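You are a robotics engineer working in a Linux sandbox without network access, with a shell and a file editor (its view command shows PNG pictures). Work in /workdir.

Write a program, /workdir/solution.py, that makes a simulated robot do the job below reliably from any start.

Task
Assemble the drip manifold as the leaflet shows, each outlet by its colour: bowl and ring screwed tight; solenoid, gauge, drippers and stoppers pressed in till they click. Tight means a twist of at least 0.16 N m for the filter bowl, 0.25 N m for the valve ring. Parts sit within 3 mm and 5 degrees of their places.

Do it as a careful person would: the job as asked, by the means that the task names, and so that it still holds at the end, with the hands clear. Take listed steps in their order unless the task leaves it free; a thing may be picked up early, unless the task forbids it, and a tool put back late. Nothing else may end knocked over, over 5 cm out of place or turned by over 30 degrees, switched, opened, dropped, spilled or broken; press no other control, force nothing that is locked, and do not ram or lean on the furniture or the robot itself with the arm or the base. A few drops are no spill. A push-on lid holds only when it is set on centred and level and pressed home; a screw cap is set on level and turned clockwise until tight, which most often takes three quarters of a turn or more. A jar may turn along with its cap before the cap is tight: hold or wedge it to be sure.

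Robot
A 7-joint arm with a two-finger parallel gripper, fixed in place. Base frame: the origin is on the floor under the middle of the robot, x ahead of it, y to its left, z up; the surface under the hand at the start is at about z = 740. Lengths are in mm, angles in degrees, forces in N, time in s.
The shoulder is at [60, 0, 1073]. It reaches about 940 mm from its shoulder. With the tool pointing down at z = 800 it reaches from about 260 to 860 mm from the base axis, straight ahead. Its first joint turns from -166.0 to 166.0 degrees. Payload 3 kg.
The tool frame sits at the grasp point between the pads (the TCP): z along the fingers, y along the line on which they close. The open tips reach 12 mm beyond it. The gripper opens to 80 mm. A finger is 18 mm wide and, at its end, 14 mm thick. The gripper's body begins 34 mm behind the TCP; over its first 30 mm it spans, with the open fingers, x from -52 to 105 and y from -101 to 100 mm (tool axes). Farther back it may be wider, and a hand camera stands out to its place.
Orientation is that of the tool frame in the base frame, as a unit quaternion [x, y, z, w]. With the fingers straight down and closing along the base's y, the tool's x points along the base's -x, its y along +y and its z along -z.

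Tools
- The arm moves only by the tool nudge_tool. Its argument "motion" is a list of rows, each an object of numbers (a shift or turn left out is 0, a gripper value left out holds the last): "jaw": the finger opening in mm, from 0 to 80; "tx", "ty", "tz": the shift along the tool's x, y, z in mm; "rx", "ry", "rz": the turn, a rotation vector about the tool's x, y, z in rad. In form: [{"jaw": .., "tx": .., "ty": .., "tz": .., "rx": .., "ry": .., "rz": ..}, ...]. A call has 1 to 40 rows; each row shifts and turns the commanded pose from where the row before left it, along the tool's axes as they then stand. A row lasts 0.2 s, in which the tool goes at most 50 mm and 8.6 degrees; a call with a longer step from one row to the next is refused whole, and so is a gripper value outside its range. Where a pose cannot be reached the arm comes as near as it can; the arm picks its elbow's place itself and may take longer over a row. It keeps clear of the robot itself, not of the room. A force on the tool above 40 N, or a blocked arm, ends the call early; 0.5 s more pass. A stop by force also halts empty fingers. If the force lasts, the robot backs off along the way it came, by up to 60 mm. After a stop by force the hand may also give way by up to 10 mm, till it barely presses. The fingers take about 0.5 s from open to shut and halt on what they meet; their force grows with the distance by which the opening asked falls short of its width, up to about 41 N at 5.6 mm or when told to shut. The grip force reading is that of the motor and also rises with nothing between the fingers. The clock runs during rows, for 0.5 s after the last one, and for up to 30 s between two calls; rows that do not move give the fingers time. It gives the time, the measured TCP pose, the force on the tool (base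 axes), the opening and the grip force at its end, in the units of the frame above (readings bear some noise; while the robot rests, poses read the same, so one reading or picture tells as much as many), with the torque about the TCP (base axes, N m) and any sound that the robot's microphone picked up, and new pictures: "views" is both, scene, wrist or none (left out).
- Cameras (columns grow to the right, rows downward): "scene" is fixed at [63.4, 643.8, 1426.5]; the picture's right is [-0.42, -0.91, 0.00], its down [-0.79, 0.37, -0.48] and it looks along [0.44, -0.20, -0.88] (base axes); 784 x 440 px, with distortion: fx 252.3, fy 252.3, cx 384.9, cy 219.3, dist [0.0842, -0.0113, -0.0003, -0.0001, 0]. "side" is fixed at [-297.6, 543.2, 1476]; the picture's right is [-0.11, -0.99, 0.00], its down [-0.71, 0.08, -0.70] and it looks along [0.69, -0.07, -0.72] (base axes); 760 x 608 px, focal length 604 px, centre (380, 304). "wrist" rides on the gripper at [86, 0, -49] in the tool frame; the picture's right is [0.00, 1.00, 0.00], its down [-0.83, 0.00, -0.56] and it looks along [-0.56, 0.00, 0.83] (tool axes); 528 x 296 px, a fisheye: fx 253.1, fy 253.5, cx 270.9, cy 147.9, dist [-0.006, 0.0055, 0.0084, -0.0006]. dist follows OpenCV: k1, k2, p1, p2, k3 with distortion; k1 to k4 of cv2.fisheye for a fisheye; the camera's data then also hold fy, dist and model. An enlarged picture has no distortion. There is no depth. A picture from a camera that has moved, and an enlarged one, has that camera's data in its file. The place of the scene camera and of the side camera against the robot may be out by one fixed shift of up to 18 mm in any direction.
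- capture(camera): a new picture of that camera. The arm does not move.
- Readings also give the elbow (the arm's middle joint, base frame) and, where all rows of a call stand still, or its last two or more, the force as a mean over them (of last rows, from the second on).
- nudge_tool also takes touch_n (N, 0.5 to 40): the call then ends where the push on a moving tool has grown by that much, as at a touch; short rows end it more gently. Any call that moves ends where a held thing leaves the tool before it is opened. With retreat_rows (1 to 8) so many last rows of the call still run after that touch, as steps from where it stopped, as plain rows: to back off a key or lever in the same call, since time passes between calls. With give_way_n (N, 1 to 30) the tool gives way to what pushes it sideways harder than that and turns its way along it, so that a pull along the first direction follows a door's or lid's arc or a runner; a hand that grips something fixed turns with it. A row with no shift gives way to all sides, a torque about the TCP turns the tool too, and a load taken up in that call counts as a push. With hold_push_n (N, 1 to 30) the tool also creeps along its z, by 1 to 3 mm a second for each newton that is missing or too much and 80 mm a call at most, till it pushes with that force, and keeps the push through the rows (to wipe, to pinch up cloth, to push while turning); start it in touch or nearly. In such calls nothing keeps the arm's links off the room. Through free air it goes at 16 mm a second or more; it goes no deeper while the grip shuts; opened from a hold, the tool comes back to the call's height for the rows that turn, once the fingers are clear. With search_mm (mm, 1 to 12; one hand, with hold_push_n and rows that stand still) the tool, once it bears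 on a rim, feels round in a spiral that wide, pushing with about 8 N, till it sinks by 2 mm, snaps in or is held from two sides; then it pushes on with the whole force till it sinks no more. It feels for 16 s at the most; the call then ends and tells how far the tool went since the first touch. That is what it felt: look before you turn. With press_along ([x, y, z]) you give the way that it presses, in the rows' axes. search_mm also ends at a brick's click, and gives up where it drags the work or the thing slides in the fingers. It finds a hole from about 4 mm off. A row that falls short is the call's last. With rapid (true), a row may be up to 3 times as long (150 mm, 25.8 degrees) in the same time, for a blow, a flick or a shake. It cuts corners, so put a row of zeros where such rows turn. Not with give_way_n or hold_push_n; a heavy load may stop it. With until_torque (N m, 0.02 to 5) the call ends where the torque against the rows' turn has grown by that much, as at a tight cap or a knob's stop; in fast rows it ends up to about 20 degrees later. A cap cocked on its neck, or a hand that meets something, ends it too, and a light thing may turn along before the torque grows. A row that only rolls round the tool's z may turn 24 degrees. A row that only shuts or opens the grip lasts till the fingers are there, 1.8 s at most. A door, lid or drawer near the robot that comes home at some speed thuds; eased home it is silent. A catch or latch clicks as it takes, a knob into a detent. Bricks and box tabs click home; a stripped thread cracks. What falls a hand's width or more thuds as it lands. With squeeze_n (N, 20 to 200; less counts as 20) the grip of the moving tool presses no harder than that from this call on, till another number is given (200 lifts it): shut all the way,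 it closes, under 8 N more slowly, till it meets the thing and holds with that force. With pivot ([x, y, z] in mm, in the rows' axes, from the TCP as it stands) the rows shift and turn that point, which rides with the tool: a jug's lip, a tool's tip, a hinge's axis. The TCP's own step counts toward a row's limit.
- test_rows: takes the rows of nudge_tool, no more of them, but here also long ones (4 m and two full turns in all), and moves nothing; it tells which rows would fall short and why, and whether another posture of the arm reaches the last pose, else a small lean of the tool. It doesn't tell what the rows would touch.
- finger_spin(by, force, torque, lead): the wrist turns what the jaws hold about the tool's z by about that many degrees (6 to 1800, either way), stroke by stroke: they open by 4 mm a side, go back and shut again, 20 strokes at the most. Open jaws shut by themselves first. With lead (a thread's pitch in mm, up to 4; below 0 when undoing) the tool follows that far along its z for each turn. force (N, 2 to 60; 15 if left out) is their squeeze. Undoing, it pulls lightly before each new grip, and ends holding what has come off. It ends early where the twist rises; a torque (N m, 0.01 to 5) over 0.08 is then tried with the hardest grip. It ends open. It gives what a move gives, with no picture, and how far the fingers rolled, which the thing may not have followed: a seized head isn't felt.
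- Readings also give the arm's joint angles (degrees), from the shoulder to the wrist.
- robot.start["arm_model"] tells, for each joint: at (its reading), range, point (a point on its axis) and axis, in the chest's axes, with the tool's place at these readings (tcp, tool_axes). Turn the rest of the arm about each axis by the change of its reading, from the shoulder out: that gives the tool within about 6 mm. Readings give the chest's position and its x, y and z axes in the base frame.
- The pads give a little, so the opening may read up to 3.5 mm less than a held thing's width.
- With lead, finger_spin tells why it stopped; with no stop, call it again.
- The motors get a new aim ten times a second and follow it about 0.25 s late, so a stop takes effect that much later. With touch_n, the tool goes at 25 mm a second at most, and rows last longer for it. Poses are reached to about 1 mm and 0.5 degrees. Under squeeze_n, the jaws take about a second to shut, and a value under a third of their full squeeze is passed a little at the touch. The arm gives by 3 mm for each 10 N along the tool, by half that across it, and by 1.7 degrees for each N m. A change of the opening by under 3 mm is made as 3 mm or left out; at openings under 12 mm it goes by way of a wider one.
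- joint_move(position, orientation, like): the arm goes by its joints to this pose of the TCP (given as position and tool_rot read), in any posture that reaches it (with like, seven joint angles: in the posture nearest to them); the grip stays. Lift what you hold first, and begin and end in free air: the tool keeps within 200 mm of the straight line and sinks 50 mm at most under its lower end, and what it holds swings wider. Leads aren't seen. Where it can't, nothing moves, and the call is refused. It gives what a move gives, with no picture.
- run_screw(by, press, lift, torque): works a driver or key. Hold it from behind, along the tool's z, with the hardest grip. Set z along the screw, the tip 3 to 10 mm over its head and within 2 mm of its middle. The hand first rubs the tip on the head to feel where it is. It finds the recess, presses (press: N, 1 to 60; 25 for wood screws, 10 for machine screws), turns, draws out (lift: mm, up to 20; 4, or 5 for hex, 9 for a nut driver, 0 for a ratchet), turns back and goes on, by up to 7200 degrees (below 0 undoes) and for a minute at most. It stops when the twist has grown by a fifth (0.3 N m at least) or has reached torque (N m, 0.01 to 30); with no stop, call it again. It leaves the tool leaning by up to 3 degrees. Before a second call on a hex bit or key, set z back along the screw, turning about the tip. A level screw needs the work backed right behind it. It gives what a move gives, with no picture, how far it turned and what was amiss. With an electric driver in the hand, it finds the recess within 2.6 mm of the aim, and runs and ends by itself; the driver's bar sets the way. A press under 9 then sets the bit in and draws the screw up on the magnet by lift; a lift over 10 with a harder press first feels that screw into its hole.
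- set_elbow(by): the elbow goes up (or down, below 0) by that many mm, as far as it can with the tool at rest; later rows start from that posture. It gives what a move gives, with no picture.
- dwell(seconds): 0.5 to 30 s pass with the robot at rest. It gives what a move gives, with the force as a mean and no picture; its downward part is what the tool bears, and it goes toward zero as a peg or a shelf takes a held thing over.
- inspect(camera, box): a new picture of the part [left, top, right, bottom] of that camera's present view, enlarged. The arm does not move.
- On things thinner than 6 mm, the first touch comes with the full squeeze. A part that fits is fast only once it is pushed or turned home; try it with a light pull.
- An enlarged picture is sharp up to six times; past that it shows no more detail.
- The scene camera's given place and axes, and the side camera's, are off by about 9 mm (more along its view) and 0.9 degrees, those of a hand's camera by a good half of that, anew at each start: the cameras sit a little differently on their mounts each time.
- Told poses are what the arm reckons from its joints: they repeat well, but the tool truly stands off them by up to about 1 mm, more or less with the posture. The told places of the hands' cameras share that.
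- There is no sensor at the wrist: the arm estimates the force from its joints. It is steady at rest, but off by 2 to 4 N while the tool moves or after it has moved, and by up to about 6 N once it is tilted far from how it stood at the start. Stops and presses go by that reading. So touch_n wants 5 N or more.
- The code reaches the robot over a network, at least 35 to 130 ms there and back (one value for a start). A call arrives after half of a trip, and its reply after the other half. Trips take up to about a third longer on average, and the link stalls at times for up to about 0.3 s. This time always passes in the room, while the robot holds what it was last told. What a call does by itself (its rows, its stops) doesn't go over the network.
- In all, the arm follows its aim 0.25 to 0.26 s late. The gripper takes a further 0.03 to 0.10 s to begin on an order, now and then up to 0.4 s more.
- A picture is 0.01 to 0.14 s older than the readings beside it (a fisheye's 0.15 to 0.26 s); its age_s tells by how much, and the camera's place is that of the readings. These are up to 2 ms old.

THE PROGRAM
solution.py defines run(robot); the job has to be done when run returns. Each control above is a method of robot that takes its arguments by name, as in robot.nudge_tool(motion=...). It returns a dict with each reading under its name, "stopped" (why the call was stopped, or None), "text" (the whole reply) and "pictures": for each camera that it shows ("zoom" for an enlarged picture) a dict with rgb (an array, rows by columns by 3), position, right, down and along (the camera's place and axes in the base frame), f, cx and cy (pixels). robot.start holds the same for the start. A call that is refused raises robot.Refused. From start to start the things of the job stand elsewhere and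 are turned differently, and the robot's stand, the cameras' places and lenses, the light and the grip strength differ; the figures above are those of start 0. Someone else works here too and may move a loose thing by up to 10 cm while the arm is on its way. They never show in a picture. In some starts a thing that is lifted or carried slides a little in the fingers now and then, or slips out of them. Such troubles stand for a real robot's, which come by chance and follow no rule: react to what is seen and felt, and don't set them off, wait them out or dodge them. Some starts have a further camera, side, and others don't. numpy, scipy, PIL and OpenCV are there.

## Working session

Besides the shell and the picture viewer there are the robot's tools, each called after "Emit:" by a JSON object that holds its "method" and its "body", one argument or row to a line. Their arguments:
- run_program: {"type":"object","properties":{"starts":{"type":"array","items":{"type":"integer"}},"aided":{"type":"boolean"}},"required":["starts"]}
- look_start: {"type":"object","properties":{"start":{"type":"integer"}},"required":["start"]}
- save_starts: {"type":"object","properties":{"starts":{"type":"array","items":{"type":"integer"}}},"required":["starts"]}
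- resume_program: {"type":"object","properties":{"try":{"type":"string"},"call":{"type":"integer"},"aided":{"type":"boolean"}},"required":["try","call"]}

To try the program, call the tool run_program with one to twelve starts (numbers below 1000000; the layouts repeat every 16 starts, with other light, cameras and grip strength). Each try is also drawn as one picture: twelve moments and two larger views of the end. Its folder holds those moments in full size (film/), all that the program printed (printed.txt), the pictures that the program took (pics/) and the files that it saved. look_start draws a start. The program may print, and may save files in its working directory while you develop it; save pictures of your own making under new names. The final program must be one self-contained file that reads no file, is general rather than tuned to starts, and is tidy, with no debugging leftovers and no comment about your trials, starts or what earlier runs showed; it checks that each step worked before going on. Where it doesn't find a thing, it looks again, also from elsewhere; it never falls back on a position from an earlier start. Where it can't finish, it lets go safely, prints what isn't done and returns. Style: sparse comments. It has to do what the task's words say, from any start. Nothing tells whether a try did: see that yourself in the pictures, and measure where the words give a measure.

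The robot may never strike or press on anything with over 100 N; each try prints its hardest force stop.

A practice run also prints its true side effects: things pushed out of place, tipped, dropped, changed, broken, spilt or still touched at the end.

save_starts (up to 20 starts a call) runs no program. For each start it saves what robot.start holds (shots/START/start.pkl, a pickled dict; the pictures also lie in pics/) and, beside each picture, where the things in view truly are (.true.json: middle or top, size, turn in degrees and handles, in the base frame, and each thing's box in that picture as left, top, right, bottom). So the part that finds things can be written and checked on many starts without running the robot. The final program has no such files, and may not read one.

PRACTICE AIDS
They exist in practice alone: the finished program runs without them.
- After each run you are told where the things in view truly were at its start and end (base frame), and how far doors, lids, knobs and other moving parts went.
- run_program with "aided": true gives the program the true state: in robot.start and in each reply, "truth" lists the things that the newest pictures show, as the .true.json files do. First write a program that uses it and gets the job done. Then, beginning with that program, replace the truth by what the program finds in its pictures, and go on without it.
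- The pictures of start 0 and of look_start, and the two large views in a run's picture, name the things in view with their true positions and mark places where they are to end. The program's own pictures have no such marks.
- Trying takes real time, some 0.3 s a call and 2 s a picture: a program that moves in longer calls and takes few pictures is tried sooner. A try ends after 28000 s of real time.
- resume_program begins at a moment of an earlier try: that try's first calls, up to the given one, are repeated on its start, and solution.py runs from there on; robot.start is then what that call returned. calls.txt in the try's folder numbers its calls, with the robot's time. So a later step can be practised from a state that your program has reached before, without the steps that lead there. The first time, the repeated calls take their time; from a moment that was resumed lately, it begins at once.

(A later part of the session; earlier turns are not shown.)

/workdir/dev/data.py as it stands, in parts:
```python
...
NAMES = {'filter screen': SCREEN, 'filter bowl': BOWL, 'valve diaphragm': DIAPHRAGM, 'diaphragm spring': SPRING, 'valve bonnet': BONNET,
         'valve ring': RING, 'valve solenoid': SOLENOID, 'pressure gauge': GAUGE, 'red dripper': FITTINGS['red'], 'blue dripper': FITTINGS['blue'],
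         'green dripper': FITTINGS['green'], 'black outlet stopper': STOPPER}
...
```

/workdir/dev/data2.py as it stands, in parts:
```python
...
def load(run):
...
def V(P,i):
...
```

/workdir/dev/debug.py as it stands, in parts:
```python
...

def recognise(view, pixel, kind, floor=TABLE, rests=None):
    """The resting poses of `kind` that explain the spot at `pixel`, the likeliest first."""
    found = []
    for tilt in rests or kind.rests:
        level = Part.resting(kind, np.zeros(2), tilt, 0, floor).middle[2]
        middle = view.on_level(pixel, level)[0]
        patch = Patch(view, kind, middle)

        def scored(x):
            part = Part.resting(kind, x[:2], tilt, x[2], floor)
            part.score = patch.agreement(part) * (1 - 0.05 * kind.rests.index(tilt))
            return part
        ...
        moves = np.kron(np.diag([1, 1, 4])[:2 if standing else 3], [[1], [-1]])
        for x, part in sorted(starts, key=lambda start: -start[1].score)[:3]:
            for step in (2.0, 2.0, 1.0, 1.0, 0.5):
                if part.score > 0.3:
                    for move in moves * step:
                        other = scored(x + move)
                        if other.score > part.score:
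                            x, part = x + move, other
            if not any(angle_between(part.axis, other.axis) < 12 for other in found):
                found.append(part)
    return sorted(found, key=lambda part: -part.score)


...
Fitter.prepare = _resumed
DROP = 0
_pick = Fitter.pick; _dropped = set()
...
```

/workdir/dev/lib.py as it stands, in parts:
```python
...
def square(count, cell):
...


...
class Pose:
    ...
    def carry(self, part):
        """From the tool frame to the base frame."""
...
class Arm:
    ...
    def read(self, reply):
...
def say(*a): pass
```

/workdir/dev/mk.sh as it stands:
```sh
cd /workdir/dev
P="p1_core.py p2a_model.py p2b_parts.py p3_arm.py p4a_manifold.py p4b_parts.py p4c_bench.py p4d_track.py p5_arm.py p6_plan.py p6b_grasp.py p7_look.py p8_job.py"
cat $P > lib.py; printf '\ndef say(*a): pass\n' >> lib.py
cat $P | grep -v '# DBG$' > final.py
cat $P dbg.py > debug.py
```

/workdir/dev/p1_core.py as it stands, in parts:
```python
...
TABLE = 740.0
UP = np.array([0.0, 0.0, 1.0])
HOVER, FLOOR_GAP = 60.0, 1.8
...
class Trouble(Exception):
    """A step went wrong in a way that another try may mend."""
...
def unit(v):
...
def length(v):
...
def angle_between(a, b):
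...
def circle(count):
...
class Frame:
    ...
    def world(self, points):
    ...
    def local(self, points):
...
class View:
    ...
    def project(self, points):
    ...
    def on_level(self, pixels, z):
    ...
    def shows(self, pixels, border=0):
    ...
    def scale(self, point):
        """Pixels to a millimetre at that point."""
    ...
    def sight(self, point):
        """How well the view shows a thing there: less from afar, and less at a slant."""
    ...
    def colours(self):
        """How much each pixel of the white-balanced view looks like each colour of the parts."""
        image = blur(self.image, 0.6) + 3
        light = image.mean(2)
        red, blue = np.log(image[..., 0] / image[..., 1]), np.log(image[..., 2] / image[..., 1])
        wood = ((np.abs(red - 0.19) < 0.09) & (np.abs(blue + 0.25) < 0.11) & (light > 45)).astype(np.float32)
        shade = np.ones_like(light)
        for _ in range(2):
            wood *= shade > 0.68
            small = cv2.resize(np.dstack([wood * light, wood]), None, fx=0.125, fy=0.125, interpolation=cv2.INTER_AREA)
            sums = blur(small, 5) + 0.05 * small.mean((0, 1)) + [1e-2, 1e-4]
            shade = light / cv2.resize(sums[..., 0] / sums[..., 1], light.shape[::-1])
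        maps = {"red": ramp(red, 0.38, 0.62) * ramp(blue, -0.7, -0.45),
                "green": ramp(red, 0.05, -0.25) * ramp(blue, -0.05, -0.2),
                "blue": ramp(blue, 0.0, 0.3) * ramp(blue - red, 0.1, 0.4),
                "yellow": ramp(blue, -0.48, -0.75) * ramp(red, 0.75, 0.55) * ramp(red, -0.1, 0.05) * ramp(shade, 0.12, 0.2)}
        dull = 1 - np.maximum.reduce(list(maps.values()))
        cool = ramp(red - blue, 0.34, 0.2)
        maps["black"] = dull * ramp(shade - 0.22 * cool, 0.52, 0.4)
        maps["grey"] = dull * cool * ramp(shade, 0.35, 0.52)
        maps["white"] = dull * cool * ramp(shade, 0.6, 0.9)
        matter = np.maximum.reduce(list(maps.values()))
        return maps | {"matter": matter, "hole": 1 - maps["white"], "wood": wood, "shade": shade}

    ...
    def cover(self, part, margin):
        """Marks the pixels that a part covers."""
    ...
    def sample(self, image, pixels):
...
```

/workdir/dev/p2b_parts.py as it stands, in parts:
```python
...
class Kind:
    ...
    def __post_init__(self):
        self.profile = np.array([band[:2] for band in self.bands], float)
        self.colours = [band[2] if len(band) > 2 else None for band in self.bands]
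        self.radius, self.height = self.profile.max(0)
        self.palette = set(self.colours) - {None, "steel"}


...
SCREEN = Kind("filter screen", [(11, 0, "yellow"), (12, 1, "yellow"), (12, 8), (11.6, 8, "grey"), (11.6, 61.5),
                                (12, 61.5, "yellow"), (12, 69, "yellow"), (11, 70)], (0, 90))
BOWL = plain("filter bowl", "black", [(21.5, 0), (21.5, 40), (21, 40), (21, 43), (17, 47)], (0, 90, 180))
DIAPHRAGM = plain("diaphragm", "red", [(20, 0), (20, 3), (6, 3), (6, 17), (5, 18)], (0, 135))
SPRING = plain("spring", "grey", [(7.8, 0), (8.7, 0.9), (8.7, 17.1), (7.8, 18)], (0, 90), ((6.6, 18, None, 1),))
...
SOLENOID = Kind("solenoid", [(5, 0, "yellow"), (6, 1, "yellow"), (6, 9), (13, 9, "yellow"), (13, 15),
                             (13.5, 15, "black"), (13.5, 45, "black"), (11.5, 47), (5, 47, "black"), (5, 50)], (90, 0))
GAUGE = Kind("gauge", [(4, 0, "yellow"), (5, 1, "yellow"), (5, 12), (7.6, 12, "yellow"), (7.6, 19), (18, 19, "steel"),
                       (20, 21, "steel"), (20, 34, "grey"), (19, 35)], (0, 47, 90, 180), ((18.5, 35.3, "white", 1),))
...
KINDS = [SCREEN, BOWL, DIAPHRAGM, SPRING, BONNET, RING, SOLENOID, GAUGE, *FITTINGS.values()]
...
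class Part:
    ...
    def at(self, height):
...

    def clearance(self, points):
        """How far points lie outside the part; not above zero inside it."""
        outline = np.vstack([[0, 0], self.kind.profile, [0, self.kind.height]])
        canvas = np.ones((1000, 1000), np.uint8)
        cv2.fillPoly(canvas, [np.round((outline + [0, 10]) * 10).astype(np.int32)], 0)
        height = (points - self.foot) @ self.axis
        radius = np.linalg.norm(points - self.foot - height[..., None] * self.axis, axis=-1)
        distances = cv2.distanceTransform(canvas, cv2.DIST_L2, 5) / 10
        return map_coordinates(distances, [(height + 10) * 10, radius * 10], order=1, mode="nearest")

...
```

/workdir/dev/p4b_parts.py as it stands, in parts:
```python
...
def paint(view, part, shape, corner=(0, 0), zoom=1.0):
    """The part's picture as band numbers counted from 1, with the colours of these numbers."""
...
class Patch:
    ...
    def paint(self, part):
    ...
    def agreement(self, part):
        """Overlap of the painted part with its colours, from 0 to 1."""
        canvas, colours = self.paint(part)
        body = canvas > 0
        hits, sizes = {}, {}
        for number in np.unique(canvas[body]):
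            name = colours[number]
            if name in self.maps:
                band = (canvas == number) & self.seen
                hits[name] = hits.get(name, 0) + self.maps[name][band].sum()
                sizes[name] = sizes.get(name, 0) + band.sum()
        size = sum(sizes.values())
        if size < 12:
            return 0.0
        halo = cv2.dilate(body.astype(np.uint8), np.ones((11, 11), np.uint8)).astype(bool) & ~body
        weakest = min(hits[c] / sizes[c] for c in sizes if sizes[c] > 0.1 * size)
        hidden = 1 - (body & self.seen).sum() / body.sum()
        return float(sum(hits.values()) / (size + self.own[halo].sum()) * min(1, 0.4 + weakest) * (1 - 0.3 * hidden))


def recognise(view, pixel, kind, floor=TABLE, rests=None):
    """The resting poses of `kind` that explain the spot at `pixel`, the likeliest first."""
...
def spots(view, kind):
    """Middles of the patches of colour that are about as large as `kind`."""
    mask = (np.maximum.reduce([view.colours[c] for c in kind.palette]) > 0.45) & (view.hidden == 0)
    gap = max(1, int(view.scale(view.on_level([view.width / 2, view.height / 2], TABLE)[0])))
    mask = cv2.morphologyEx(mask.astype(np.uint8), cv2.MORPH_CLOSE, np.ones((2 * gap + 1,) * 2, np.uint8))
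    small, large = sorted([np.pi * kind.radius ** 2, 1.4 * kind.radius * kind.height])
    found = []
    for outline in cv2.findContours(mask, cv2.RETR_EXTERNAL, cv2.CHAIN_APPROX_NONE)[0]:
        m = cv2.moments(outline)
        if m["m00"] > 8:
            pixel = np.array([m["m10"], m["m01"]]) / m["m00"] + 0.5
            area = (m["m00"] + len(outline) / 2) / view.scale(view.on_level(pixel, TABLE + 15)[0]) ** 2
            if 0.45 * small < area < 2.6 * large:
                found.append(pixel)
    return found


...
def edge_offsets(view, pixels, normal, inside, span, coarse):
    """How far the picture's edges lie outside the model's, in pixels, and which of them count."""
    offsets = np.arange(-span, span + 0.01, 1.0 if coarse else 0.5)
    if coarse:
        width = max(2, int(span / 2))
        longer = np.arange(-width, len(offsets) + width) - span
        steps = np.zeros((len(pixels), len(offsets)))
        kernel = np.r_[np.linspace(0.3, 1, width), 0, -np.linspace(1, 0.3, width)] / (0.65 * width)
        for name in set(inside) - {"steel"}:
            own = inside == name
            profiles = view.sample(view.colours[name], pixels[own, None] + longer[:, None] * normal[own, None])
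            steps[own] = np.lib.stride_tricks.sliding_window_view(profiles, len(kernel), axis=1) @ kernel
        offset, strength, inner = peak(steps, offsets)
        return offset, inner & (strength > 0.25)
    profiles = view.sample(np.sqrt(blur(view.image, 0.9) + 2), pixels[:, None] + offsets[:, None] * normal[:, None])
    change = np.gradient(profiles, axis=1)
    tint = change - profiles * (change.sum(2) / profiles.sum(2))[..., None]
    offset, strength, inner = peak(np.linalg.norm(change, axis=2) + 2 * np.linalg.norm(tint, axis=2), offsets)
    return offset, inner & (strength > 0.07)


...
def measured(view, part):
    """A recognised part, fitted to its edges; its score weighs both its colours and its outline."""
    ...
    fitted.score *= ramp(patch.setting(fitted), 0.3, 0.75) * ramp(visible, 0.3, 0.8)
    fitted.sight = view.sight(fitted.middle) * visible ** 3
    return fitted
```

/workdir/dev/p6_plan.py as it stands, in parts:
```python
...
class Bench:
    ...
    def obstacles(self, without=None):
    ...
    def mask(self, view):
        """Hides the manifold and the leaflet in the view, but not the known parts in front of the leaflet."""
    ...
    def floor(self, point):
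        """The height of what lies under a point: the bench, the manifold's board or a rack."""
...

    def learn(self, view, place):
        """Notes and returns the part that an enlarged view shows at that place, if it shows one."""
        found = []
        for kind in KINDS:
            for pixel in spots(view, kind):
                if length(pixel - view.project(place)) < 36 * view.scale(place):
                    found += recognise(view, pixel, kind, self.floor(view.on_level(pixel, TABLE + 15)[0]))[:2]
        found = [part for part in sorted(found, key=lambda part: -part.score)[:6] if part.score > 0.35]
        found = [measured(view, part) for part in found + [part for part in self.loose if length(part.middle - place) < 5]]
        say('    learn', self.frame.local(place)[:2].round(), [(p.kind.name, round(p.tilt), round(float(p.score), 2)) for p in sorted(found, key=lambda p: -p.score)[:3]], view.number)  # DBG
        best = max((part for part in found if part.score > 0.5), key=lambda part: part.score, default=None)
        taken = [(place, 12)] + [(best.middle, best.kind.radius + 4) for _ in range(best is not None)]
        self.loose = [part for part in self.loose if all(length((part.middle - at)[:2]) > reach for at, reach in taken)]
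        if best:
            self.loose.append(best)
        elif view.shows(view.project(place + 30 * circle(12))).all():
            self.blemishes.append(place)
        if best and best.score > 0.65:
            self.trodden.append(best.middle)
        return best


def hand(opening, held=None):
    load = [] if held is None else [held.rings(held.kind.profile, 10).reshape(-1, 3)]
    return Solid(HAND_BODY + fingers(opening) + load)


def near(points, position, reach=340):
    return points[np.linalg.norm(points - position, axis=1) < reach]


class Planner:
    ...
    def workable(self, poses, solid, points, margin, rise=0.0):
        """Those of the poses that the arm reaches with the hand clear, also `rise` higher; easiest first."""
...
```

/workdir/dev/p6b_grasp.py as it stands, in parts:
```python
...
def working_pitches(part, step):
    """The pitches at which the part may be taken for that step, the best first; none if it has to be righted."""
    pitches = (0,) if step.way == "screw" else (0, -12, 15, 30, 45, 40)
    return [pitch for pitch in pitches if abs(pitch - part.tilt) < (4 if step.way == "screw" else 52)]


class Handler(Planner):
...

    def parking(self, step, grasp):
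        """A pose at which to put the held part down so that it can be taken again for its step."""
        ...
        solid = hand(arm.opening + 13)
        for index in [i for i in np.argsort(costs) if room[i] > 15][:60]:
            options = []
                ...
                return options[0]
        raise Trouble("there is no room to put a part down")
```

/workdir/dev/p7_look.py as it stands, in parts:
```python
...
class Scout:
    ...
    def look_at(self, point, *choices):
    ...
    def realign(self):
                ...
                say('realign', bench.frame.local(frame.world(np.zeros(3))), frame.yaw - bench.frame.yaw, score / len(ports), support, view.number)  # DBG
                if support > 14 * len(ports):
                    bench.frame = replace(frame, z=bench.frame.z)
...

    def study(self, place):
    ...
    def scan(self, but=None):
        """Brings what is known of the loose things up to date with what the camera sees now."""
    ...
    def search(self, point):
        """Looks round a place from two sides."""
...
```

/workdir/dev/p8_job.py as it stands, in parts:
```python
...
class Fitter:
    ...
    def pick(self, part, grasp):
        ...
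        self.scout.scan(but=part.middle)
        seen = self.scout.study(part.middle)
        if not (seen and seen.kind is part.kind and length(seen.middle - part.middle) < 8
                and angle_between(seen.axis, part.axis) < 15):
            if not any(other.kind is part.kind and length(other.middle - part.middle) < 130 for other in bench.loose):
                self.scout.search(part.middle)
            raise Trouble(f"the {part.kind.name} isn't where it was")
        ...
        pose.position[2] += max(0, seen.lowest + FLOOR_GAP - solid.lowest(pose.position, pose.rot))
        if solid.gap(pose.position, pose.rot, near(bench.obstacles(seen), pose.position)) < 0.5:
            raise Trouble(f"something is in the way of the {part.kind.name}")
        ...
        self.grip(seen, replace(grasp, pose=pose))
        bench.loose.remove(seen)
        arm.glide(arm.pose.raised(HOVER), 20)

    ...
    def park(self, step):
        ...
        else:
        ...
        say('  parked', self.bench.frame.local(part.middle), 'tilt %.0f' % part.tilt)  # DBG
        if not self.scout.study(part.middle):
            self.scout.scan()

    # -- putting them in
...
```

View /workdir/m0.png

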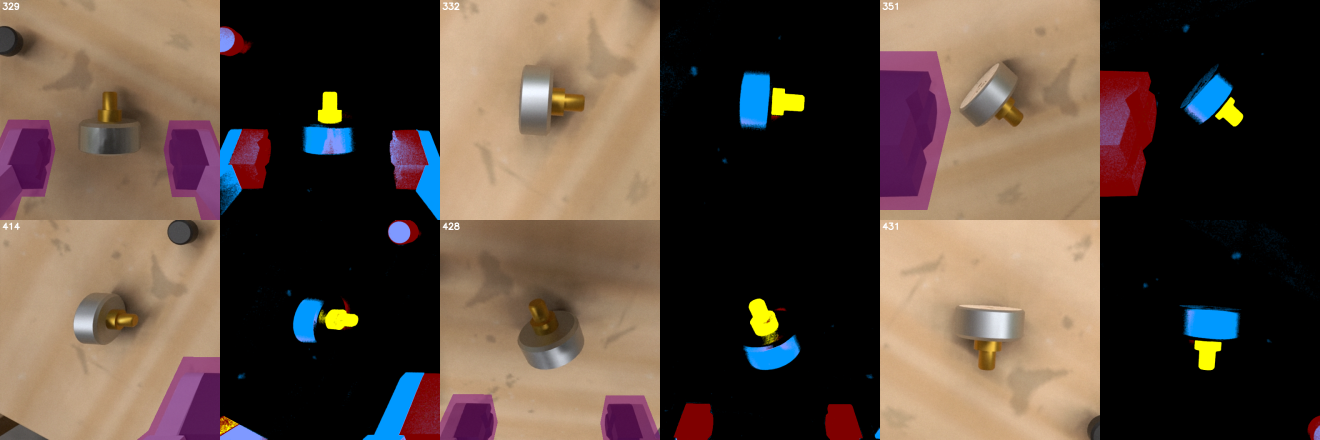

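```bash
cd /workdir/dev && python3 - <<'E'
def sub(f,a,b,n=1):
    s=open(f).read(); assert s.count(a)>=1,(f,a); assert n!=1 or s.count(a)==1,(f,a,s.count(a)); open(f,'w').write(s.replace(a,b))
f='p2b_parts.py'
sub(f,'(6, 17), (5, 18)], (0, 135))','(6, 17), (5, 18)], (0, 135, 180))')
sub(f,'''(5, 47, "black"), (5, 50)], (90, 0))''','''(5, 47, "black"), (5, 50)], (90, 0, 180))''')
sub(f,'''        self.palette = set(self.colours) - {None, "steel"}''','''        self.palette = set(self.colours) - {None}''')
sub(f,'''    def clearance(self, points):''','''    def facing(self, direction):
        """The same part; end for end if both ends are alike and its axis then lies nearer to `direction`."""
        if self.kind in (SCREEN, SPRING) and self.axis @ direction < 0:
            return Part(self.kind, self.at(self.kind.height), -self.axis, self.score, self.sight)
        return self

    def clearance(self, points):''')
sub('p1_core.py','''        return maps | {"matter": matter, "hole": 1 - maps["white"], "wood": wood, "shade": shade}''',
'''        steel = np.maximum(maps["grey"], maps["black"] * cool)
        return maps | {"matter": matter, "steel": steel, "hole": 1 - maps["white"], "wood": wood, "shade": shade}''')
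f='p4b_parts.py'
sub(f,'''        size = sum(sizes.values())
''','''        if "steel" in hits:  # it looks like the bench wherever it mirrors it
            sizes["steel"] = hits["steel"] + 0.15 * (sizes["steel"] - hits["steel"])
        size = sum(sizes.values())
''')
sub(f,'''        for name in set(inside) - {"steel"}:''','''        for name in set(inside):''')
sub(f,'''            if 0.45 * small < area < 2.6 * large:''','''            if (0.2 if kind is GAUGE else 0.45) * small < area < 2.6 * large:''')
sub(f,'''    fitted.sight = view.sight(fitted.middle) * visible ** 3
    return fitted''','''    fitted.sight = view.sight(fitted.middle) * visible ** 3
    if part.kind is BOWL and standing:
        top = view.project(fitted.middle + BOWL.height / 2 * UP + square(4, 2.5))
        hollow = np.percentile(view.sample(view.colours["shade"], top), 20) < 0.16
        fitted.score += 0.1 * hollow if hollow == (part.axis[2] < 0) else -0.25
    return fitted.facing(UP - unit(fitted.middle * [1, 1, 0]) / 2)''')
f='p6_plan.py'
s=open(f).read(); a=s.index('    def learn('); b=s.index('def hand(')
s=s[:a]+'''    def learn(self, view, place):
        """Notes the parts that an enlarged view shows round that place, and returns the nearest."""
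        found = []
        for kind in KINDS:
            for pixel in spots(view, kind):
                if length(pixel - view.project(place)) < 36 * view.scale(place):
                    found += recognise(view, pixel, kind, self.floor(view.on_level(pixel, TABLE + 15)[0]))[:2]
        found = [part for part in sorted(found, key=lambda part: -part.score)[:8] if part.score > 0.35]
        found += [part for part in self.loose if length(part.middle - place) < 5]
        found = sorted((measured(view, part) for part in found), key=lambda part: -part.score)
        say('    learn', self.frame.local(place)[:2].round(), [(p.kind.name, round(p.tilt), round(float(p.score), 2)) for p in found[:3]], view.number)  # DBG
        parts, explained = [], np.zeros(view.hidden.shape, bool)
        for part in found:
            body = paint(view, part, explained.shape)[0] > 0
            if part.score > 0.5 + 0.12 * bool(parts) and (body & explained).sum() < 0.25 * min(body.sum(), explained.sum() + 1):
                parts.append(part)
                explained |= body
        taken = [(place, 12)] + [(part.middle, part.kind.radius + 4) for part in parts]
        self.loose = [part for part in self.loose if all(length((part.middle - at)[:2]) > reach for at, reach in taken)]
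        self.loose += parts
        self.trodden += [part.middle for part in parts if part.score > 0.65]
        if not parts and view.shows(view.project(place + 30 * circle(12))).all():
            self.blemishes.append(place)
        return min(parts, key=lambda part: length(part.middle - place), default=None)

    def has(self, kind, place, reach):
        return any(part.kind is kind and length(part.middle - place) < reach for part in self.loose)


'''+s[b:]
open(f,'w').write(s)
f='p6b_grasp.py'
sub(f,'''    pitches = (0,) if step.way == "screw" else (0, -12, 15, 30, 45, 40)
    return [pitch for pitch in pitches if abs(pitch - part.tilt) < (4 if step.way == "screw" else 52)]''',
'''    if part.tilt > {"screw": 4, "drop": 15, "press": 180}[step.way]:
        return []
    return [0] if step.way == "screw" else [pitch for pitch in (0, -12, 15, 30, 45, 40) if part.tilt - pitch < 52]''')
sub(f,'if room[i] > 15][:60]:','if room[i] > 15][:120]:')
sub(f,'''        raise Trouble("there is no room to put a part down")''','''        return self.way_back(grasp)''')
sub(f,'''    def parking(self, step, grasp):''','''    def way_back(self, grasp):
        """The pose at which the held part is back where it was taken."""
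        for pose in self.workable([grasp.pose], hand(self.arm.opening), self.bench.obstacles(), 0, HOVER):
            return pose
        raise Trouble("there is no room to put a part down")

    def parking(self, step, grasp):''')
f='p7_look.py'
sub(f,'''                if support > 14 * len(ports):''','''                shown = view.shows(view.project(frame.world([port.top for port in ports]))).sum()
                if support > 14 * max(shown, 0.6 * len(ports)):''')
f='p8_job.py'
sub(f,'''        seen = self.scout.study(part.middle)
        if not (seen and seen.kind is part.kind and length(seen.middle - part.middle) < 8
                and angle_between(seen.axis, part.axis) < 15):
            if not any(other.kind is part.kind and length(other.middle - part.middle) < 130 for other in bench.loose):
''','''        noted = self.scout.study(part.middle)
        seen = noted and noted.facing(part.axis)
        if not (seen and seen.kind is part.kind and length(seen.middle - part.middle) < 8
                and angle_between(seen.axis, part.axis) < 15):
            if not bench.has(part.kind, part.middle, 130):
''')
sub(f,'near(bench.obstacles(seen), pose.position)) < 0.5','near(bench.obstacles(noted), pose.position)) < 0.5')
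sub(f,'bench.loose.remove(seen)','bench.loose.remove(noted)')
sub(f,'''        if not self.scout.study(part.middle):
            self.scout.scan()
''','''        if arm.rot[2, 0] < -0.3:
            self.scout.look_at(part.middle, (220, 260))
        self.scout.study(part.middle)
        if not self.bench.has(part.kind, part.middle, 60):
            self.scout.search(part.middle)
''')
E
sh mk.sh; export OMP_NUM_THREADS=1 OPENBLAS_NUM_THREADS=1; cat > t20.py <<'E'
# recognition against the truth stored with each study picture
from data2 import *
import sys,lib,collections
want=os.environ.get('K','')
for run in sys.argv[1:]:
    P=load(run); good=collections.defaultdict(list); bad=[]
    for i,p in enumerate(P):
        if 'study' not in p['why'] or not p['truth']: continue
        T=[t for t in p['truth'] if t['name'] in NAMES and 'centre' in t and length((np.array(t['centre'])-p['point'])[:2])<20 and t['centre'][2]<790]
        if not T or not any(w in T[0]['name'] for w in want.split(',')): continue
        v=V(P,i); b=v.bench; b.mask(v); b.loose=[]
        if v.held: v.cover(v.pose.carry(v.held),4)
        notes=[]; lib.say=lambda *a: notes.append(a[2]); r=b.learn(v,v.point); t=T[0]; k=NAMES[t['name']]
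        dt=r and (abs(r.tilt-t['tilt']) if k not in(SCREEN,SPRING) else min(abs(r.tilt-t['tilt']),abs(180-r.tilt-t['tilt'])))
        if r and r.kind is k and dt<12 and (t['tilt']%90>5 and t['tilt']%90<85 or length((r.middle-t['centre'])[:2])<5): good[k.name[-7:],round(t['tilt']/10)*10].append(round(100*r.score))
        else: bad.append((i,k.name,t['tilt'],'s%.2f'%v.sight(v.point),r and round(length((r.middle-t['centre'])[:2])),notes[0][:2]))
    print(run,' '.join('%s/%d:%d-%d(%d)'%(*k,min(x),max(x),len(x)) for k,x in good.items()))
    for x in bad: print('    ',x)
E
(K=gauge,bowl,diaphragm,screen,ring python3 t20.py 018_start74 018_start77 018_start66 017_start59 017_start57 > o1.txt &  K=gauge,bowl,diaphragm,screen,ring python3 t20.py 018_start70 017_start48 017_start53 017_start56 017_start62 017_start60 > o2.txt; wait); cat o1.txt o2.txt | cut -c1-330
```

```text
018_start74 ve ring/0:73-81(4) er bowl/0:70-80(4)  screen/0:84-87(2) aphragm/0:94-98(5) gauge/0:66-76(3) spring/0:54-77(4)  screen/90:74-85(10) er bowl/180:70-85(5) er bowl/90:70-81(2) gauge/180:60-64(2) gauge/90:57-73(19)
     (139, 'filter bowl', 0, 's0.32', None, [])
     (178, 'spring', 0, 's1.26', 2, [('spring', 90, 0.61), ('spring', 90, 0.55)])
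     (190, 'spring', 0, 's1.05', 2, [('spring', 90, 0.64), ('spring', 90, 0.6)])
     (294, 'gauge', 90, 's0.36', None, [('black stopper', 90, 0.31), ('spring', 90, 0.31)])
     (351, 'gauge', 90, 's0.53', None, [('gauge', 90, 0.46), ('gauge', 90, 0.39)])
     (431, 'gauge', 90, 's0.84', None, [('spring', 90, 0.46), ('gauge', 90, 0.45)])
     (442, 'gauge', 90, 's0.53', None, [('gauge', 91, 0.43), ('spring', 90, 0.43)])
     (459, 'gauge', 90, 's0.37', 22, [('spring', 0, 0.5), ('spring', 90, 0.5)])
018_start77 ve ring/0:82-82(1) er bowl/0:79-87(2) spring/0:62-62(1) aphragm/0:94-97(2) gauge/0:67-67(1)  screen/0:86-86(1)  screen/90:74-85(6)
018_start66 aphragm/0:95-95(1) spring/0:61-69(2) ve ring/0:79-81(2) er bowl/0:80-80(1) gauge/0:67-67(1)  screen/0:85-85(1)  screen/90:73-83(5)
017_start59 ve ring/0:76-80(2) spring/0:71-71(1)  screen/0:85-85(2) er bowl/0:79-84(2) aphragm/0:84-96(3) gauge/0:72-72(1)
     (12, 'filter bowl', 0, 's0.55', None, [('black stopper', 90, 0.38), ('solenoid', 90, 0.38)])
     (35, 'gauge', 0, 's0.63', 11, [('gauge', 47, 0.63), ('gauge', 46, 0.59)])
     (69, 'spring', 0, 's1.12', 0, [('spring', 90, 0.61), ('spring', 90, 0.6)])
017_start57 er bowl/0:71-81(2) spring/0:72-80(2) ve ring/0:80-80(2) aphragm/0:97-98(2)  screen/0:80-86(3) gauge/0:79-79(1)
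     (19, 'filter screen', 0, 's0.40', 4, [('black stopper', 0, 0.57), ('black stopper', 90, 0.55)])
     (27, 'gauge', 0, 's0.38', None, [('gauge', 0, 0.29), ('gauge', 47, 0.24)])
018_start70 ve ring/0:78-78(1) aphragm/0:91-97(3) er bowl/0:72-86(5) gauge/0:65-65(1) spring/0:67-67(1)  screen/0:80-86(4) er bowl/180:69-71(2) er bowl/90:70-89(3) aphragm/180:73-92(43)
     (13, 'spring', 0, 's0.29', 1, [('spring', 90, 0.76), ('spring', 0, 0.75)])
     (67, 'spring', 0, 's1.42', 1, [('spring', 90, 0.52), ('spring', 90, 0.41)])
     (87, 'filter bowl', 90, 's0.44', 16, [('black stopper', 90, 0.5), ('black stopper', 0, 0.5)])
017_start48 er bowl/0:74-82(2) ve ring/0:80-83(2) gauge/0:66-74(3) spring/0:69-80(5) aphragm/0:95-97(2)  screen/0:85-86(2)
017_start53  screen/0:84-88(2) aphragm/0:98-98(2) er bowl/0:68-81(3) gauge/0:73-76(2) spring/0:68-74(2) ve ring/0:80-82(2)
017_start56 aphragm/0:94-96(2) spring/0:53-53(1) ve ring/0:73-79(3)  screen/0:86-86(1) gauge/0:66-75(2) er bowl/0:78-84(4)
     (44, 'filter screen', 0, 's1.26', None, [])
     (75, 'spring', 0, 's1.07', 1, [('spring', 90, 0.71), ('spring', 90, 0.63)])
017_start62 ve ring/0:78-79(2) er bowl/0:74-86(3) aphragm/0:93-98(2) spring/0:69-82(2)  screen/0:84-85(3) gauge/0:69-77(2)
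     (40, 'gauge', 0, 's0.75', 9, [('gauge', 46, 0.68), ('gauge', 0, 0.6)])
017_start60 aphragm/0:96-97(2) ve ring/0:78-79(3) spring/0:57-75(2) gauge/0:71-76(2) er bowl/0:82-85(2)  screen/0:62-86(2)
     (12, 'filter screen', 0, 's0.52', None, [('black stopper', 0, 0.5), ('spring', 90, 0.49)])
     (18, 'filter bowl', 0, 's0.37', 7, [('solenoid', 90, 0.55), ('solenoid', 90, 0.53)])
     (29, 'gauge', 0, 's0.74', 8, [('gauge', 46, 0.64), ('gauge', 46, 0.62)])
```

```bash
cd /workdir/dev && python3 - <<'E'
def sub(f,a,b,n=1):
    s=open(f).read(); assert s.count(a)>=1,(f,a); assert n!=1 or s.count(a)==1,(f,a,s.count(a)); open(f,'w').write(s.replace(a,b))
f='p4b_parts.py'
sub(f,'''def recognise(view, pixel, kind, floor=TABLE, rests=None):
    """The resting poses of `kind` that explain the spot at `pixel`, the likeliest first."""
    found = []
    for tilt in rests or kind.rests:''','''def recognise(view, pixel, kind, floor):
    """The resting poses of `kind` that explain the spot at `pixel` best."""
    found = []
    for tilt in kind.rests:''')
sub(f,'''            if not any(angle_between(part.axis, other.axis) < 12 for other in found):
                found.append(part)
    return sorted(found, key=lambda part: -part.score)
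''','''            if not any(angle_between(part.facing(other.axis).axis, other.axis) < 12 for other in found):
                found.append(part)
    ranked = sorted(found, key=lambda part: -part.score)
    return [part for part in ranked if part in ranked[:2] or part is found[0]]
''')
sub('p6_plan.py','TABLE + 15)[0]))[:2]','TABLE + 15)[0]))')
E
sh mk.sh; export OMP_NUM_THREADS=1 OPENBLAS_NUM_THREADS=1; (K=spring,dripper,stopper,solenoid,bonnet python3 t20.py 018_start74 017_start59 > o1.txt &  K=spring,dripper,stopper,solenoid,bonnet python3 t20.py 018_start70 017_start56 017_start50 > o2.txt; wait); cat o1.txt o2.txt | cut -c1-250; sed 's/^DROP = 0/DROP = 9/' debug.py > ../solution.py
```

```text
018_start74 bonnet/0:78-88(5) dripper/90:72-92(26) stopper/0:88-94(7) olenoid/90:59-75(5) spring/0:54-77(6) bonnet/120:72-84(4)
     (25, 'black stopper', 0, 's0.30', 1, [('black stopper', 90, 0.78), ('black stopper', 0, 0.74)])
017_start59 bonnet/0:83-84(2) olenoid/90:66-80(5) spring/0:65-71(2) dripper/90:75-92(25) stopper/0:89-92(4) stopper/90:78-88(7)
     (22, 'black stopper', 0, 's0.22', 2, [('black stopper', 90, 0.9), ('black stopper', 0, 0.9)])
     (114, 'black stopper', 0, 's0.32', None, [])
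     (126, 'black stopper', 0, 's0.21', 5, [('black stopper', 61, 0.66), ('black stopper', 0, 0.63)])
018_start70 dripper/90:72-90(9) bonnet/0:93-96(2) stopper/0:90-90(2) olenoid/90:69-72(2) spring/0:67-74(2)
     (13, 'spring', 0, 's0.29', 1, [('spring', 90, 0.76), ('spring', 0, 0.75)])
017_start56 spring/0:53-74(2) bonnet/0:76-98(3) dripper/90:61-89(33) stopper/0:73-90(5) olenoid/90:61-73(4)
     (24, 'red dripper', 90, 's0.26', None, [('red dripper', 90, 0.32), ('red dripper', 90, 0.26)])
017_start50 bonnet/0:81-88(3) spring/0:66-82(3) dripper/90:61-93(39) stopper/0:90-92(5) olenoid/90:68-82(4)
```

Emit:
{"method": "run_program", "body": {
  "starts": [66,70,77,79],
  "aided": true
}}

```text
start 66: the program ran to its end; ended at 871 s after 955 calls; force stops 0; side effects: none; picture: runs/019_start66/film.png
truly, at the start (base frame, mm): filter screen middle [269.0, 697.0, 775.0], turned -35.0 degrees; valve diaphragm middle [187.0, 439.0, 749.0], turned -106.0 degrees; diaphragm spring middle [349.0, 313.0, 749.0], turned 87.0 degrees; valve bonnet middle [209.0, 552.0, 756.0], turned 130.0 degrees; filter bowl middle [257.0, 610.0, 763.0], turned -37.0 degrees; valve ring middle [310.0, 437.0, 749.0], turned -51.0 degrees; valve solenoid middle [809.0, 179.0, 753.0], turned -40.0 degrees; pressure gauge middle [795.0, 78.0, 758.0], turned -132.0 degrees; red dripper middle [873.0, 334.0, 750.0], turned 18.0 degrees; blue dripper middle [831.0, 292.0, 750.0], turned -99.0 degrees; black outlet stopper middle [766.0, 132.0, 752.0], turned -111.0 degrees; green dripper middle [667.0, 400.0, 750.0], turned 24.0 degrees; green dripper middle [457.0, 264.0, 750.0], turned 38.0 degrees; red dripper middle [460.0, 195.0, 750.0], turned -43.0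 degrees; blue dripper middle [698.0, 204.0, 750.0], turned -119.0 degrees; black outlet stopper middle [508.0, 284.0, 752.0], turned -166.0 degrees
truly, at the end (base frame, mm): filter screen middle [354.0, 565.0, 805.0], turned 180.0 degrees; valve diaphragm middle [187.0, 439.0, 749.0], turned -106.0 degrees; diaphragm spring middle [349.0, 313.0, 749.0], turned 87.0 degrees; valve bonnet middle [209.0, 552.0, 756.0], turned 130.0 degrees; filter bowl middle [219.0, 691.0, 763.0], turned 92.0 degrees; valve ring middle [310.0, 437.0, 749.0], turned -51.0 degrees; valve solenoid middle [809.0, 179.0, 753.0], turned -40.0 degrees; pressure gauge middle [795.0, 78.0, 758.0], turned -132.0 degrees; red dripper middle [873.0, 334.0, 750.0], turned 18.0 degrees; blue dripper middle [831.0, 292.0, 750.0], turned -99.0 degrees; black outlet stopper middle [766.0, 132.0, 752.0], turned -111.0 degrees; green dripper middle [667.0, 400.0, 750.0], turned 24.0 degrees; green dripper middle [457.0, 264.0, 750.0], turned 38.0 degrees; red dripper middle [460.0, 195.0, 750.0], turned -43.0 degrees; blue dripper middle [698.0, 204.0, 750.0], turned -119.0 degrees; black outlet stopper middle [508.0, 284.0, 752.0], turned -166.0 degrees
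Stopped, as the filter bowl couldn't be fitted. Not fitted: filter bowl, diaphragm, spring, bonnet, valve ring, solenoid, gauge, green dripper, red dripper, blue dripper, black stopper, red dripper, blue dripper, black stopper, green dripper.

start 70: the program ran to its end; ended at 1732 s after 1525 calls; force stops 0; side effects: none; picture: runs/019_start70/film.png
truly, at the start (base frame, mm): filter screen middle [666.0, 536.0, 775.0], turned -60.0 degrees; valve diaphragm middle [671.0, 182.0, 749.0], turned -95.0 degrees; diaphragm spring middle [710.0, 330.0, 749.0], turned -179.0 degrees; valve bonnet middle [436.0, 433.0, 756.0], turned -40.0 degrees; filter bowl middle [651.0, 409.0, 763.0], turned 149.0 degrees; valve ring middle [368.0, 248.0, 749.0], turned 130.0 degrees; valve solenoid middle [693.0, -121.0, 753.0], turned -120.0 degrees; pressure gauge middle [762.0, -235.0, 758.0], turned 113.0 degrees; red dripper middle [451.0, 122.0, 750.0], turned 139.0 degrees; blue dripper middle [327.0, -236.0, 750.0], turned -48.0 degrees; black outlet stopper middle [423.0, -51.0, 752.0], turned -57.0 degrees; green dripper middle [778.0, -339.0, 750.0], turned 115.0 degrees; green dripper middle [684.0, -203.0, 750.0], turned 136.0 degrees; red dripper middle [723.0, -301.0, 750.0], turned -21.0 degrees; blue dripper middle [546.0, -455.0, 750.0], turned -118.0 degrees; black outlet stopper middle [377.0, -80.0, 752.0], turned -77.0 degrees
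truly, at the end (base frame, mm): filter screen middle [550.0, 200.0, 805.0], turned -99.0 degrees; valve diaphragm middle [551.0, 121.0, 810.0], turned -80.0 degrees; diaphragm spring middle [551.0, 121.0, 814.0], turned -180.0 degrees; valve bonnet middle [551.0, 121.0, 824.0], turned -89.0 degrees; filter bowl middle [550.0, 200.0, 826.0], turned 137.0 degrees; valve ring middle [550.0, 122.0, 807.0], turned 61.0 degrees; valve solenoid middle [551.0, 121.0, 855.0], turned 5.0 degrees; pressure gauge middle [550.0, 56.0, 808.0], turned -86.0 degrees; red dripper middle [529.0, 0.0, 813.0], turned -127.0 degrees; blue dripper middle [529.0, -40.0, 813.0], turned -109.0 degrees; black outlet stopper middle [529.0, -80.0, 807.0], turned -24.0 degrees; green dripper middle [571.0, 0.0, 813.0], turned -53.0 degrees; green dripper middle [529.0, -120.0, 813.0], turned 16.0 degrees; red dripper middle [571.0, -40.0, 813.0], turned -38.0 degrees; blue dripper middle [571.0, -80.0, 813.0], turned -62.0 degrees; black outlet stopper middle [571.0, -120.0, 807.0], turned -56.0 degrees

start 77: the program ran to its end; ended at 361 s after 373 calls; force stops 0; side effects: drip bowl on the floor; picture: runs/019_start77/film.png
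truly, at the start (base frame, mm): filter screen middle [230.0, 649.0, 775.0], turned 64.0 degrees; valve diaphragm middle [376.0, 640.0, 749.0], turned 146.0 degrees; diaphragm spring middle [134.0, 568.0, 749.0], turned -56.0 degrees; valve bonnet middle [143.0, 496.0, 756.0], turned 134.0 degrees; filter bowl middle [204.0, 453.0, 763.0], turned 103.0 degrees; valve ring middle [68.0, 635.0, 749.0], turned -47.0 degrees; valve solenoid middle [345.0, 368.0, 753.0], turned -103.0 degrees; pressure gauge middle [638.0, 43.0, 758.0], turned 180.0 degrees; red dripper middle [525.0, 493.0, 750.0], turned -49.0 degrees; blue dripper middle [374.0, 301.0, 750.0], turned -101.0 degrees; black outlet stopper middle [440.0, 165.0, 752.0], turned 81.0 degrees; green dripper middle [551.0, 21.0, 750.0], turned 44.0 degrees; green dripper middle [287.0, 250.0, 750.0], turned 103.0 degrees; red dripper middle [595.0, 501.0, 750.0], turned 131.0 degrees; blue dripper middle [730.0, 340.0, 750.0], turned 66.0 degrees; black outlet stopper middle [279.0, 311.0, 752.0], turned -127.0 degrees
truly, at the end (base frame, mm): filter screen middle [282.0, 566.0, 805.0], turned 21.0 degrees; valve diaphragm middle [376.0, 640.0, 749.0], turned 146.0 degrees; diaphragm spring middle [134.0, 568.0, 749.0], turned -56.0 degrees; valve bonnet middle [142.0, 499.0, 756.0], turned 134.0 degrees; filter bowl middle [-163.0, 207.0, 21.0], turned 111.0 degrees; valve ring middle [68.0, 635.0, 749.0], turned -47.0 degrees; valve solenoid middle [345.0, 368.0, 753.0], turned -103.0 degrees; pressure gauge middle [638.0, 43.0, 758.0], turned 180.0 degrees; red dripper middle [525.0, 493.0, 750.0], turned -49.0 degrees; blue dripper middle [374.0, 301.0, 750.0], turned -101.0 degrees; black outlet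 stopper middle [440.0, 165.0, 752.0], turned 81.0 degrees; green dripper middle [551.0, 21.0, 750.0], turned 44.0 degrees; green dripper middle [287.0, 250.0, 750.0], turned 103.0 degrees; red dripper middle [595.0, 501.0, 750.0], turned 131.0 degrees; blue dripper middle [730.0, 340.0, 750.0], turned 66.0 degrees; black outlet stopper middle [279.0, 311.0, 752.0], turned -127.0 degrees
Stopped, as no filter bowl can be found. Not fitted: filter bowl, diaphragm, spring, bonnet, valve ring, solenoid, gauge, green dripper, red dripper, blue dripper, black stopper, red dripper, blue dripper, black stopper, green dripper.

start 79: the program ran to its end; ended at 552 s after 488 calls; force stops 0; side effects: drip spring on the floor; picture: runs/019_start79/film.png
truly, at the start (base frame, mm): filter screen middle [413.0, 656.0, 775.0], turned -156.0 degrees; valve diaphragm middle [362.0, 779.0, 749.0], turned 136.0 degrees; diaphragm spring middle [326.0, 347.0, 749.0], turned 115.0 degrees; valve bonnet middle [278.0, 783.0, 756.0], turned -130.0 degrees; filter bowl middle [244.0, 622.0, 763.0], turned -19.0 degrees; valve ring middle [271.0, 428.0, 749.0], turned 175.0 degrees; valve solenoid middle [411.0, 261.0, 753.0], turned 97.0 degrees; pressure gauge middle [680.0, 2.0, 758.0], turned -145.0 degrees; red dripper middle [503.0, 109.0, 750.0], turned 171.0 degrees; blue dripper middle [621.0, 559.0, 750.0], turned 166.0 degrees; black outlet stopper middle [728.0, 35.0, 752.0], turned -11.0 degrees; green dripper middle [776.0, 439.0, 750.0], turned 132.0 degrees; green dripper middle [667.0, 387.0, 750.0], turned 60.0 degrees; red dripper middle [444.0, 335.0, 750.0], turned -43.0 degrees; blue dripper middle [567.0, 51.0, 750.0], turned -108.0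 degrees; black outlet stopper middle [468.0, 196.0, 752.0], turned -163.0 degrees
truly, at the end (base frame, mm): filter screen middle [354.0, 565.0, 805.0], turned -105.0 degrees; valve diaphragm middle [408.0, 510.0, 810.0], turned 146.0 degrees; diaphragm spring middle [164.0, 324.0, 8.0], turned 39.0 degrees; valve bonnet middle [278.0, 783.0, 756.0], turned -130.0 degrees; filter bowl middle [354.0, 566.0, 826.0], turned -32.0 degrees; valve ring middle [271.0, 428.0, 749.0], turned 175.0 degrees; valve solenoid middle [411.0, 261.0, 753.0], turned 97.0 degrees; pressure gauge middle [680.0, 2.0, 758.0], turned -145.0 degrees; red dripper middle [503.0, 109.0, 750.0], turned 171.0 degrees; blue dripper middle [621.0, 559.0, 750.0], turned 166.0 degrees; black outlet stopper middle [728.0, 35.0, 752.0], turned -11.0 degrees; green dripper middle [776.0, 439.0, 750.0], turned 132.0 degrees; green dripper middle [667.0, 387.0, 750.0], turned 60.0 degrees; red dripper middle [444.0, 335.0, 750.0], turned -43.0 degrees; blue dripper middle [567.0, 51.0, 750.0], turned -108.0 degrees; black outlet stopper middle [468.0, 196.0, 752.0], turned -163.0 degrees
Stopped, as no spring can be found. Not fitted: spring, bonnet, valve ring, solenoid, gauge, green dripper, red dripper, blue dripper, black stopper, red dripper, blue dripper, black stopper, green dripper.
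```

```bash
cd /workdir/dev; cp debug.py ../solution.py; grep -n "^DROP" ../solution.py; wc -l p*.py dbg.py final.py; tail -40 ../runs/019_start66/log.txt
```

```text
2145:DROP = 0
   240 p1_core.py
    19 p2a_model.py
   138 p2b_parts.py
   108 p3_arm.py
   133 p4a_manifold.py
   111 p4a_old.py
   250 p4b_parts.py
    68 p4c_bench.py
    66 p4d_track.py
   122 p5_arm.py
   235 p6_plan.py
   149 p6b_grasp.py
   142 p7_look.py
   419 p8_job.py
    91 ph1.py
    18 ph2.py
    78 dbg.py
  2062 final.py
  4449 total
    learn [-672.  122.] [] 295
    learn [-344. -208.] [('diaphragm', 0, 0.8), ('red dripper', 90, 0.45), ('red dripper', 90, 0.45)] 296
    learn [-445.   -7.] [('filter bowl', 180, 0.7), ('filter bowl', 180, 0.69), ('filter bowl', 0, 0.31)] 297
  seen [-0.  -0.3  0. ] 0.0
  in hand [ 24.    0.  -14.5] w 43.4 298
    learn [-312.  -38.] [] 300
    learn [-672.  122.] [] 301
    learn [-343. -208.] [('diaphragm', 0, 0.78), ('red dripper', 89, 0.45), ('diaphragm', 180, 0.44)] 302
     sink 0.0 [-0.2  0.2] [-0.1 -0.4  3.2] 
  parked [-445.3   -6.6   23.4] tilt 180
    learn [-445.   -7.] [('filter bowl', 180, 0.72), ('filter bowl', 0, 0.37), ('solenoid', 0, 0.24)] 303
 pick filter bowl [-445.5   -7.    23.5] tilt 180 pitch 53 cost 24.4 t 807.2
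    learn [-312.  -37.] [] 305
    learn [-673.  122.] [] 306
    learn [-344. -206.] [('diaphragm', 0, 0.81), ('diaphragm', 180, 0.44), ('red dripper', 90, 0.43)] 307
    learn [-445.   -7.] [('filter bowl', 180, 0.71), ('filter bowl', 180, 0.71), ('filter bowl', 0, 0.35)] 308
  seen [0.5 0.1 0. ] 0.0
  in hand [ 24.    0.  -14.7] w 43.4 309
    learn [-312.  -38.] [] 311
    learn [-673.  123.] [] 312
    learn [-344. -207.] [('diaphragm', 0, 0.78), ('diaphragm', 180, 0.45), ('red dripper', 90, 0.42)] 313
     sink -0.1 [0.5 0.1] [0.2 0.5 1.6] 
  parked [-444.9   -6.1   23.4] tilt 180
    learn [-445.   -6.] [('filter bowl', 180, 0.7), ('filter bowl', 0, 0.31), ('solenoid', 0, 0.29)] 314
 pick filter bowl [-444.9   -6.7   23.5] tilt 180 pitch 53 cost 24.4 t 835.5
    learn [-312.  -37.] [] 316
    learn [-671.  123.] [] 317
    learn [-344. -208.] [('diaphragm', 0, 0.79), ('red dripper', 90, 0.43), ('red dripper', 90, 0.43)] 318
    learn [-445.   -7.] [('filter bowl', 180, 0.72), ('filter bowl', 180, 0.71), ('filter bowl', 0, 0.35)] 319
  seen [ 0.2 -0.1  0. ] 0.0
  in hand [ 24.3   0.  -14.5] w 43.4 320
    learn [-312.  -38.] [] 322
    learn [-672.  122.] [] 323
    learn [-342. -208.] [('diaphragm', 0, 0.79), ('red dripper', 90, 0.44), ('red dripper', 90, 0.43)] 324
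     sink 0.6 [-0.   0.4] [ 1.1 -0.1  1.4] 
     sink 0.6 [-0.   0.5] [ 1.2 -0.2  1.3] 
     sink 0.1 [ 0.5 -0.1] [ 1.2 -0.2  3.2] 
  parked [-443.9   -6.2   23.6] tilt 180
    learn [-444.   -6.] [('filter bowl', 180, 0.72), ('filter bowl', 0, 0.32), ('solenoid', 0, 0.27)] 325
END t 870.7 pics 326 cpu 134 fitted 1
```

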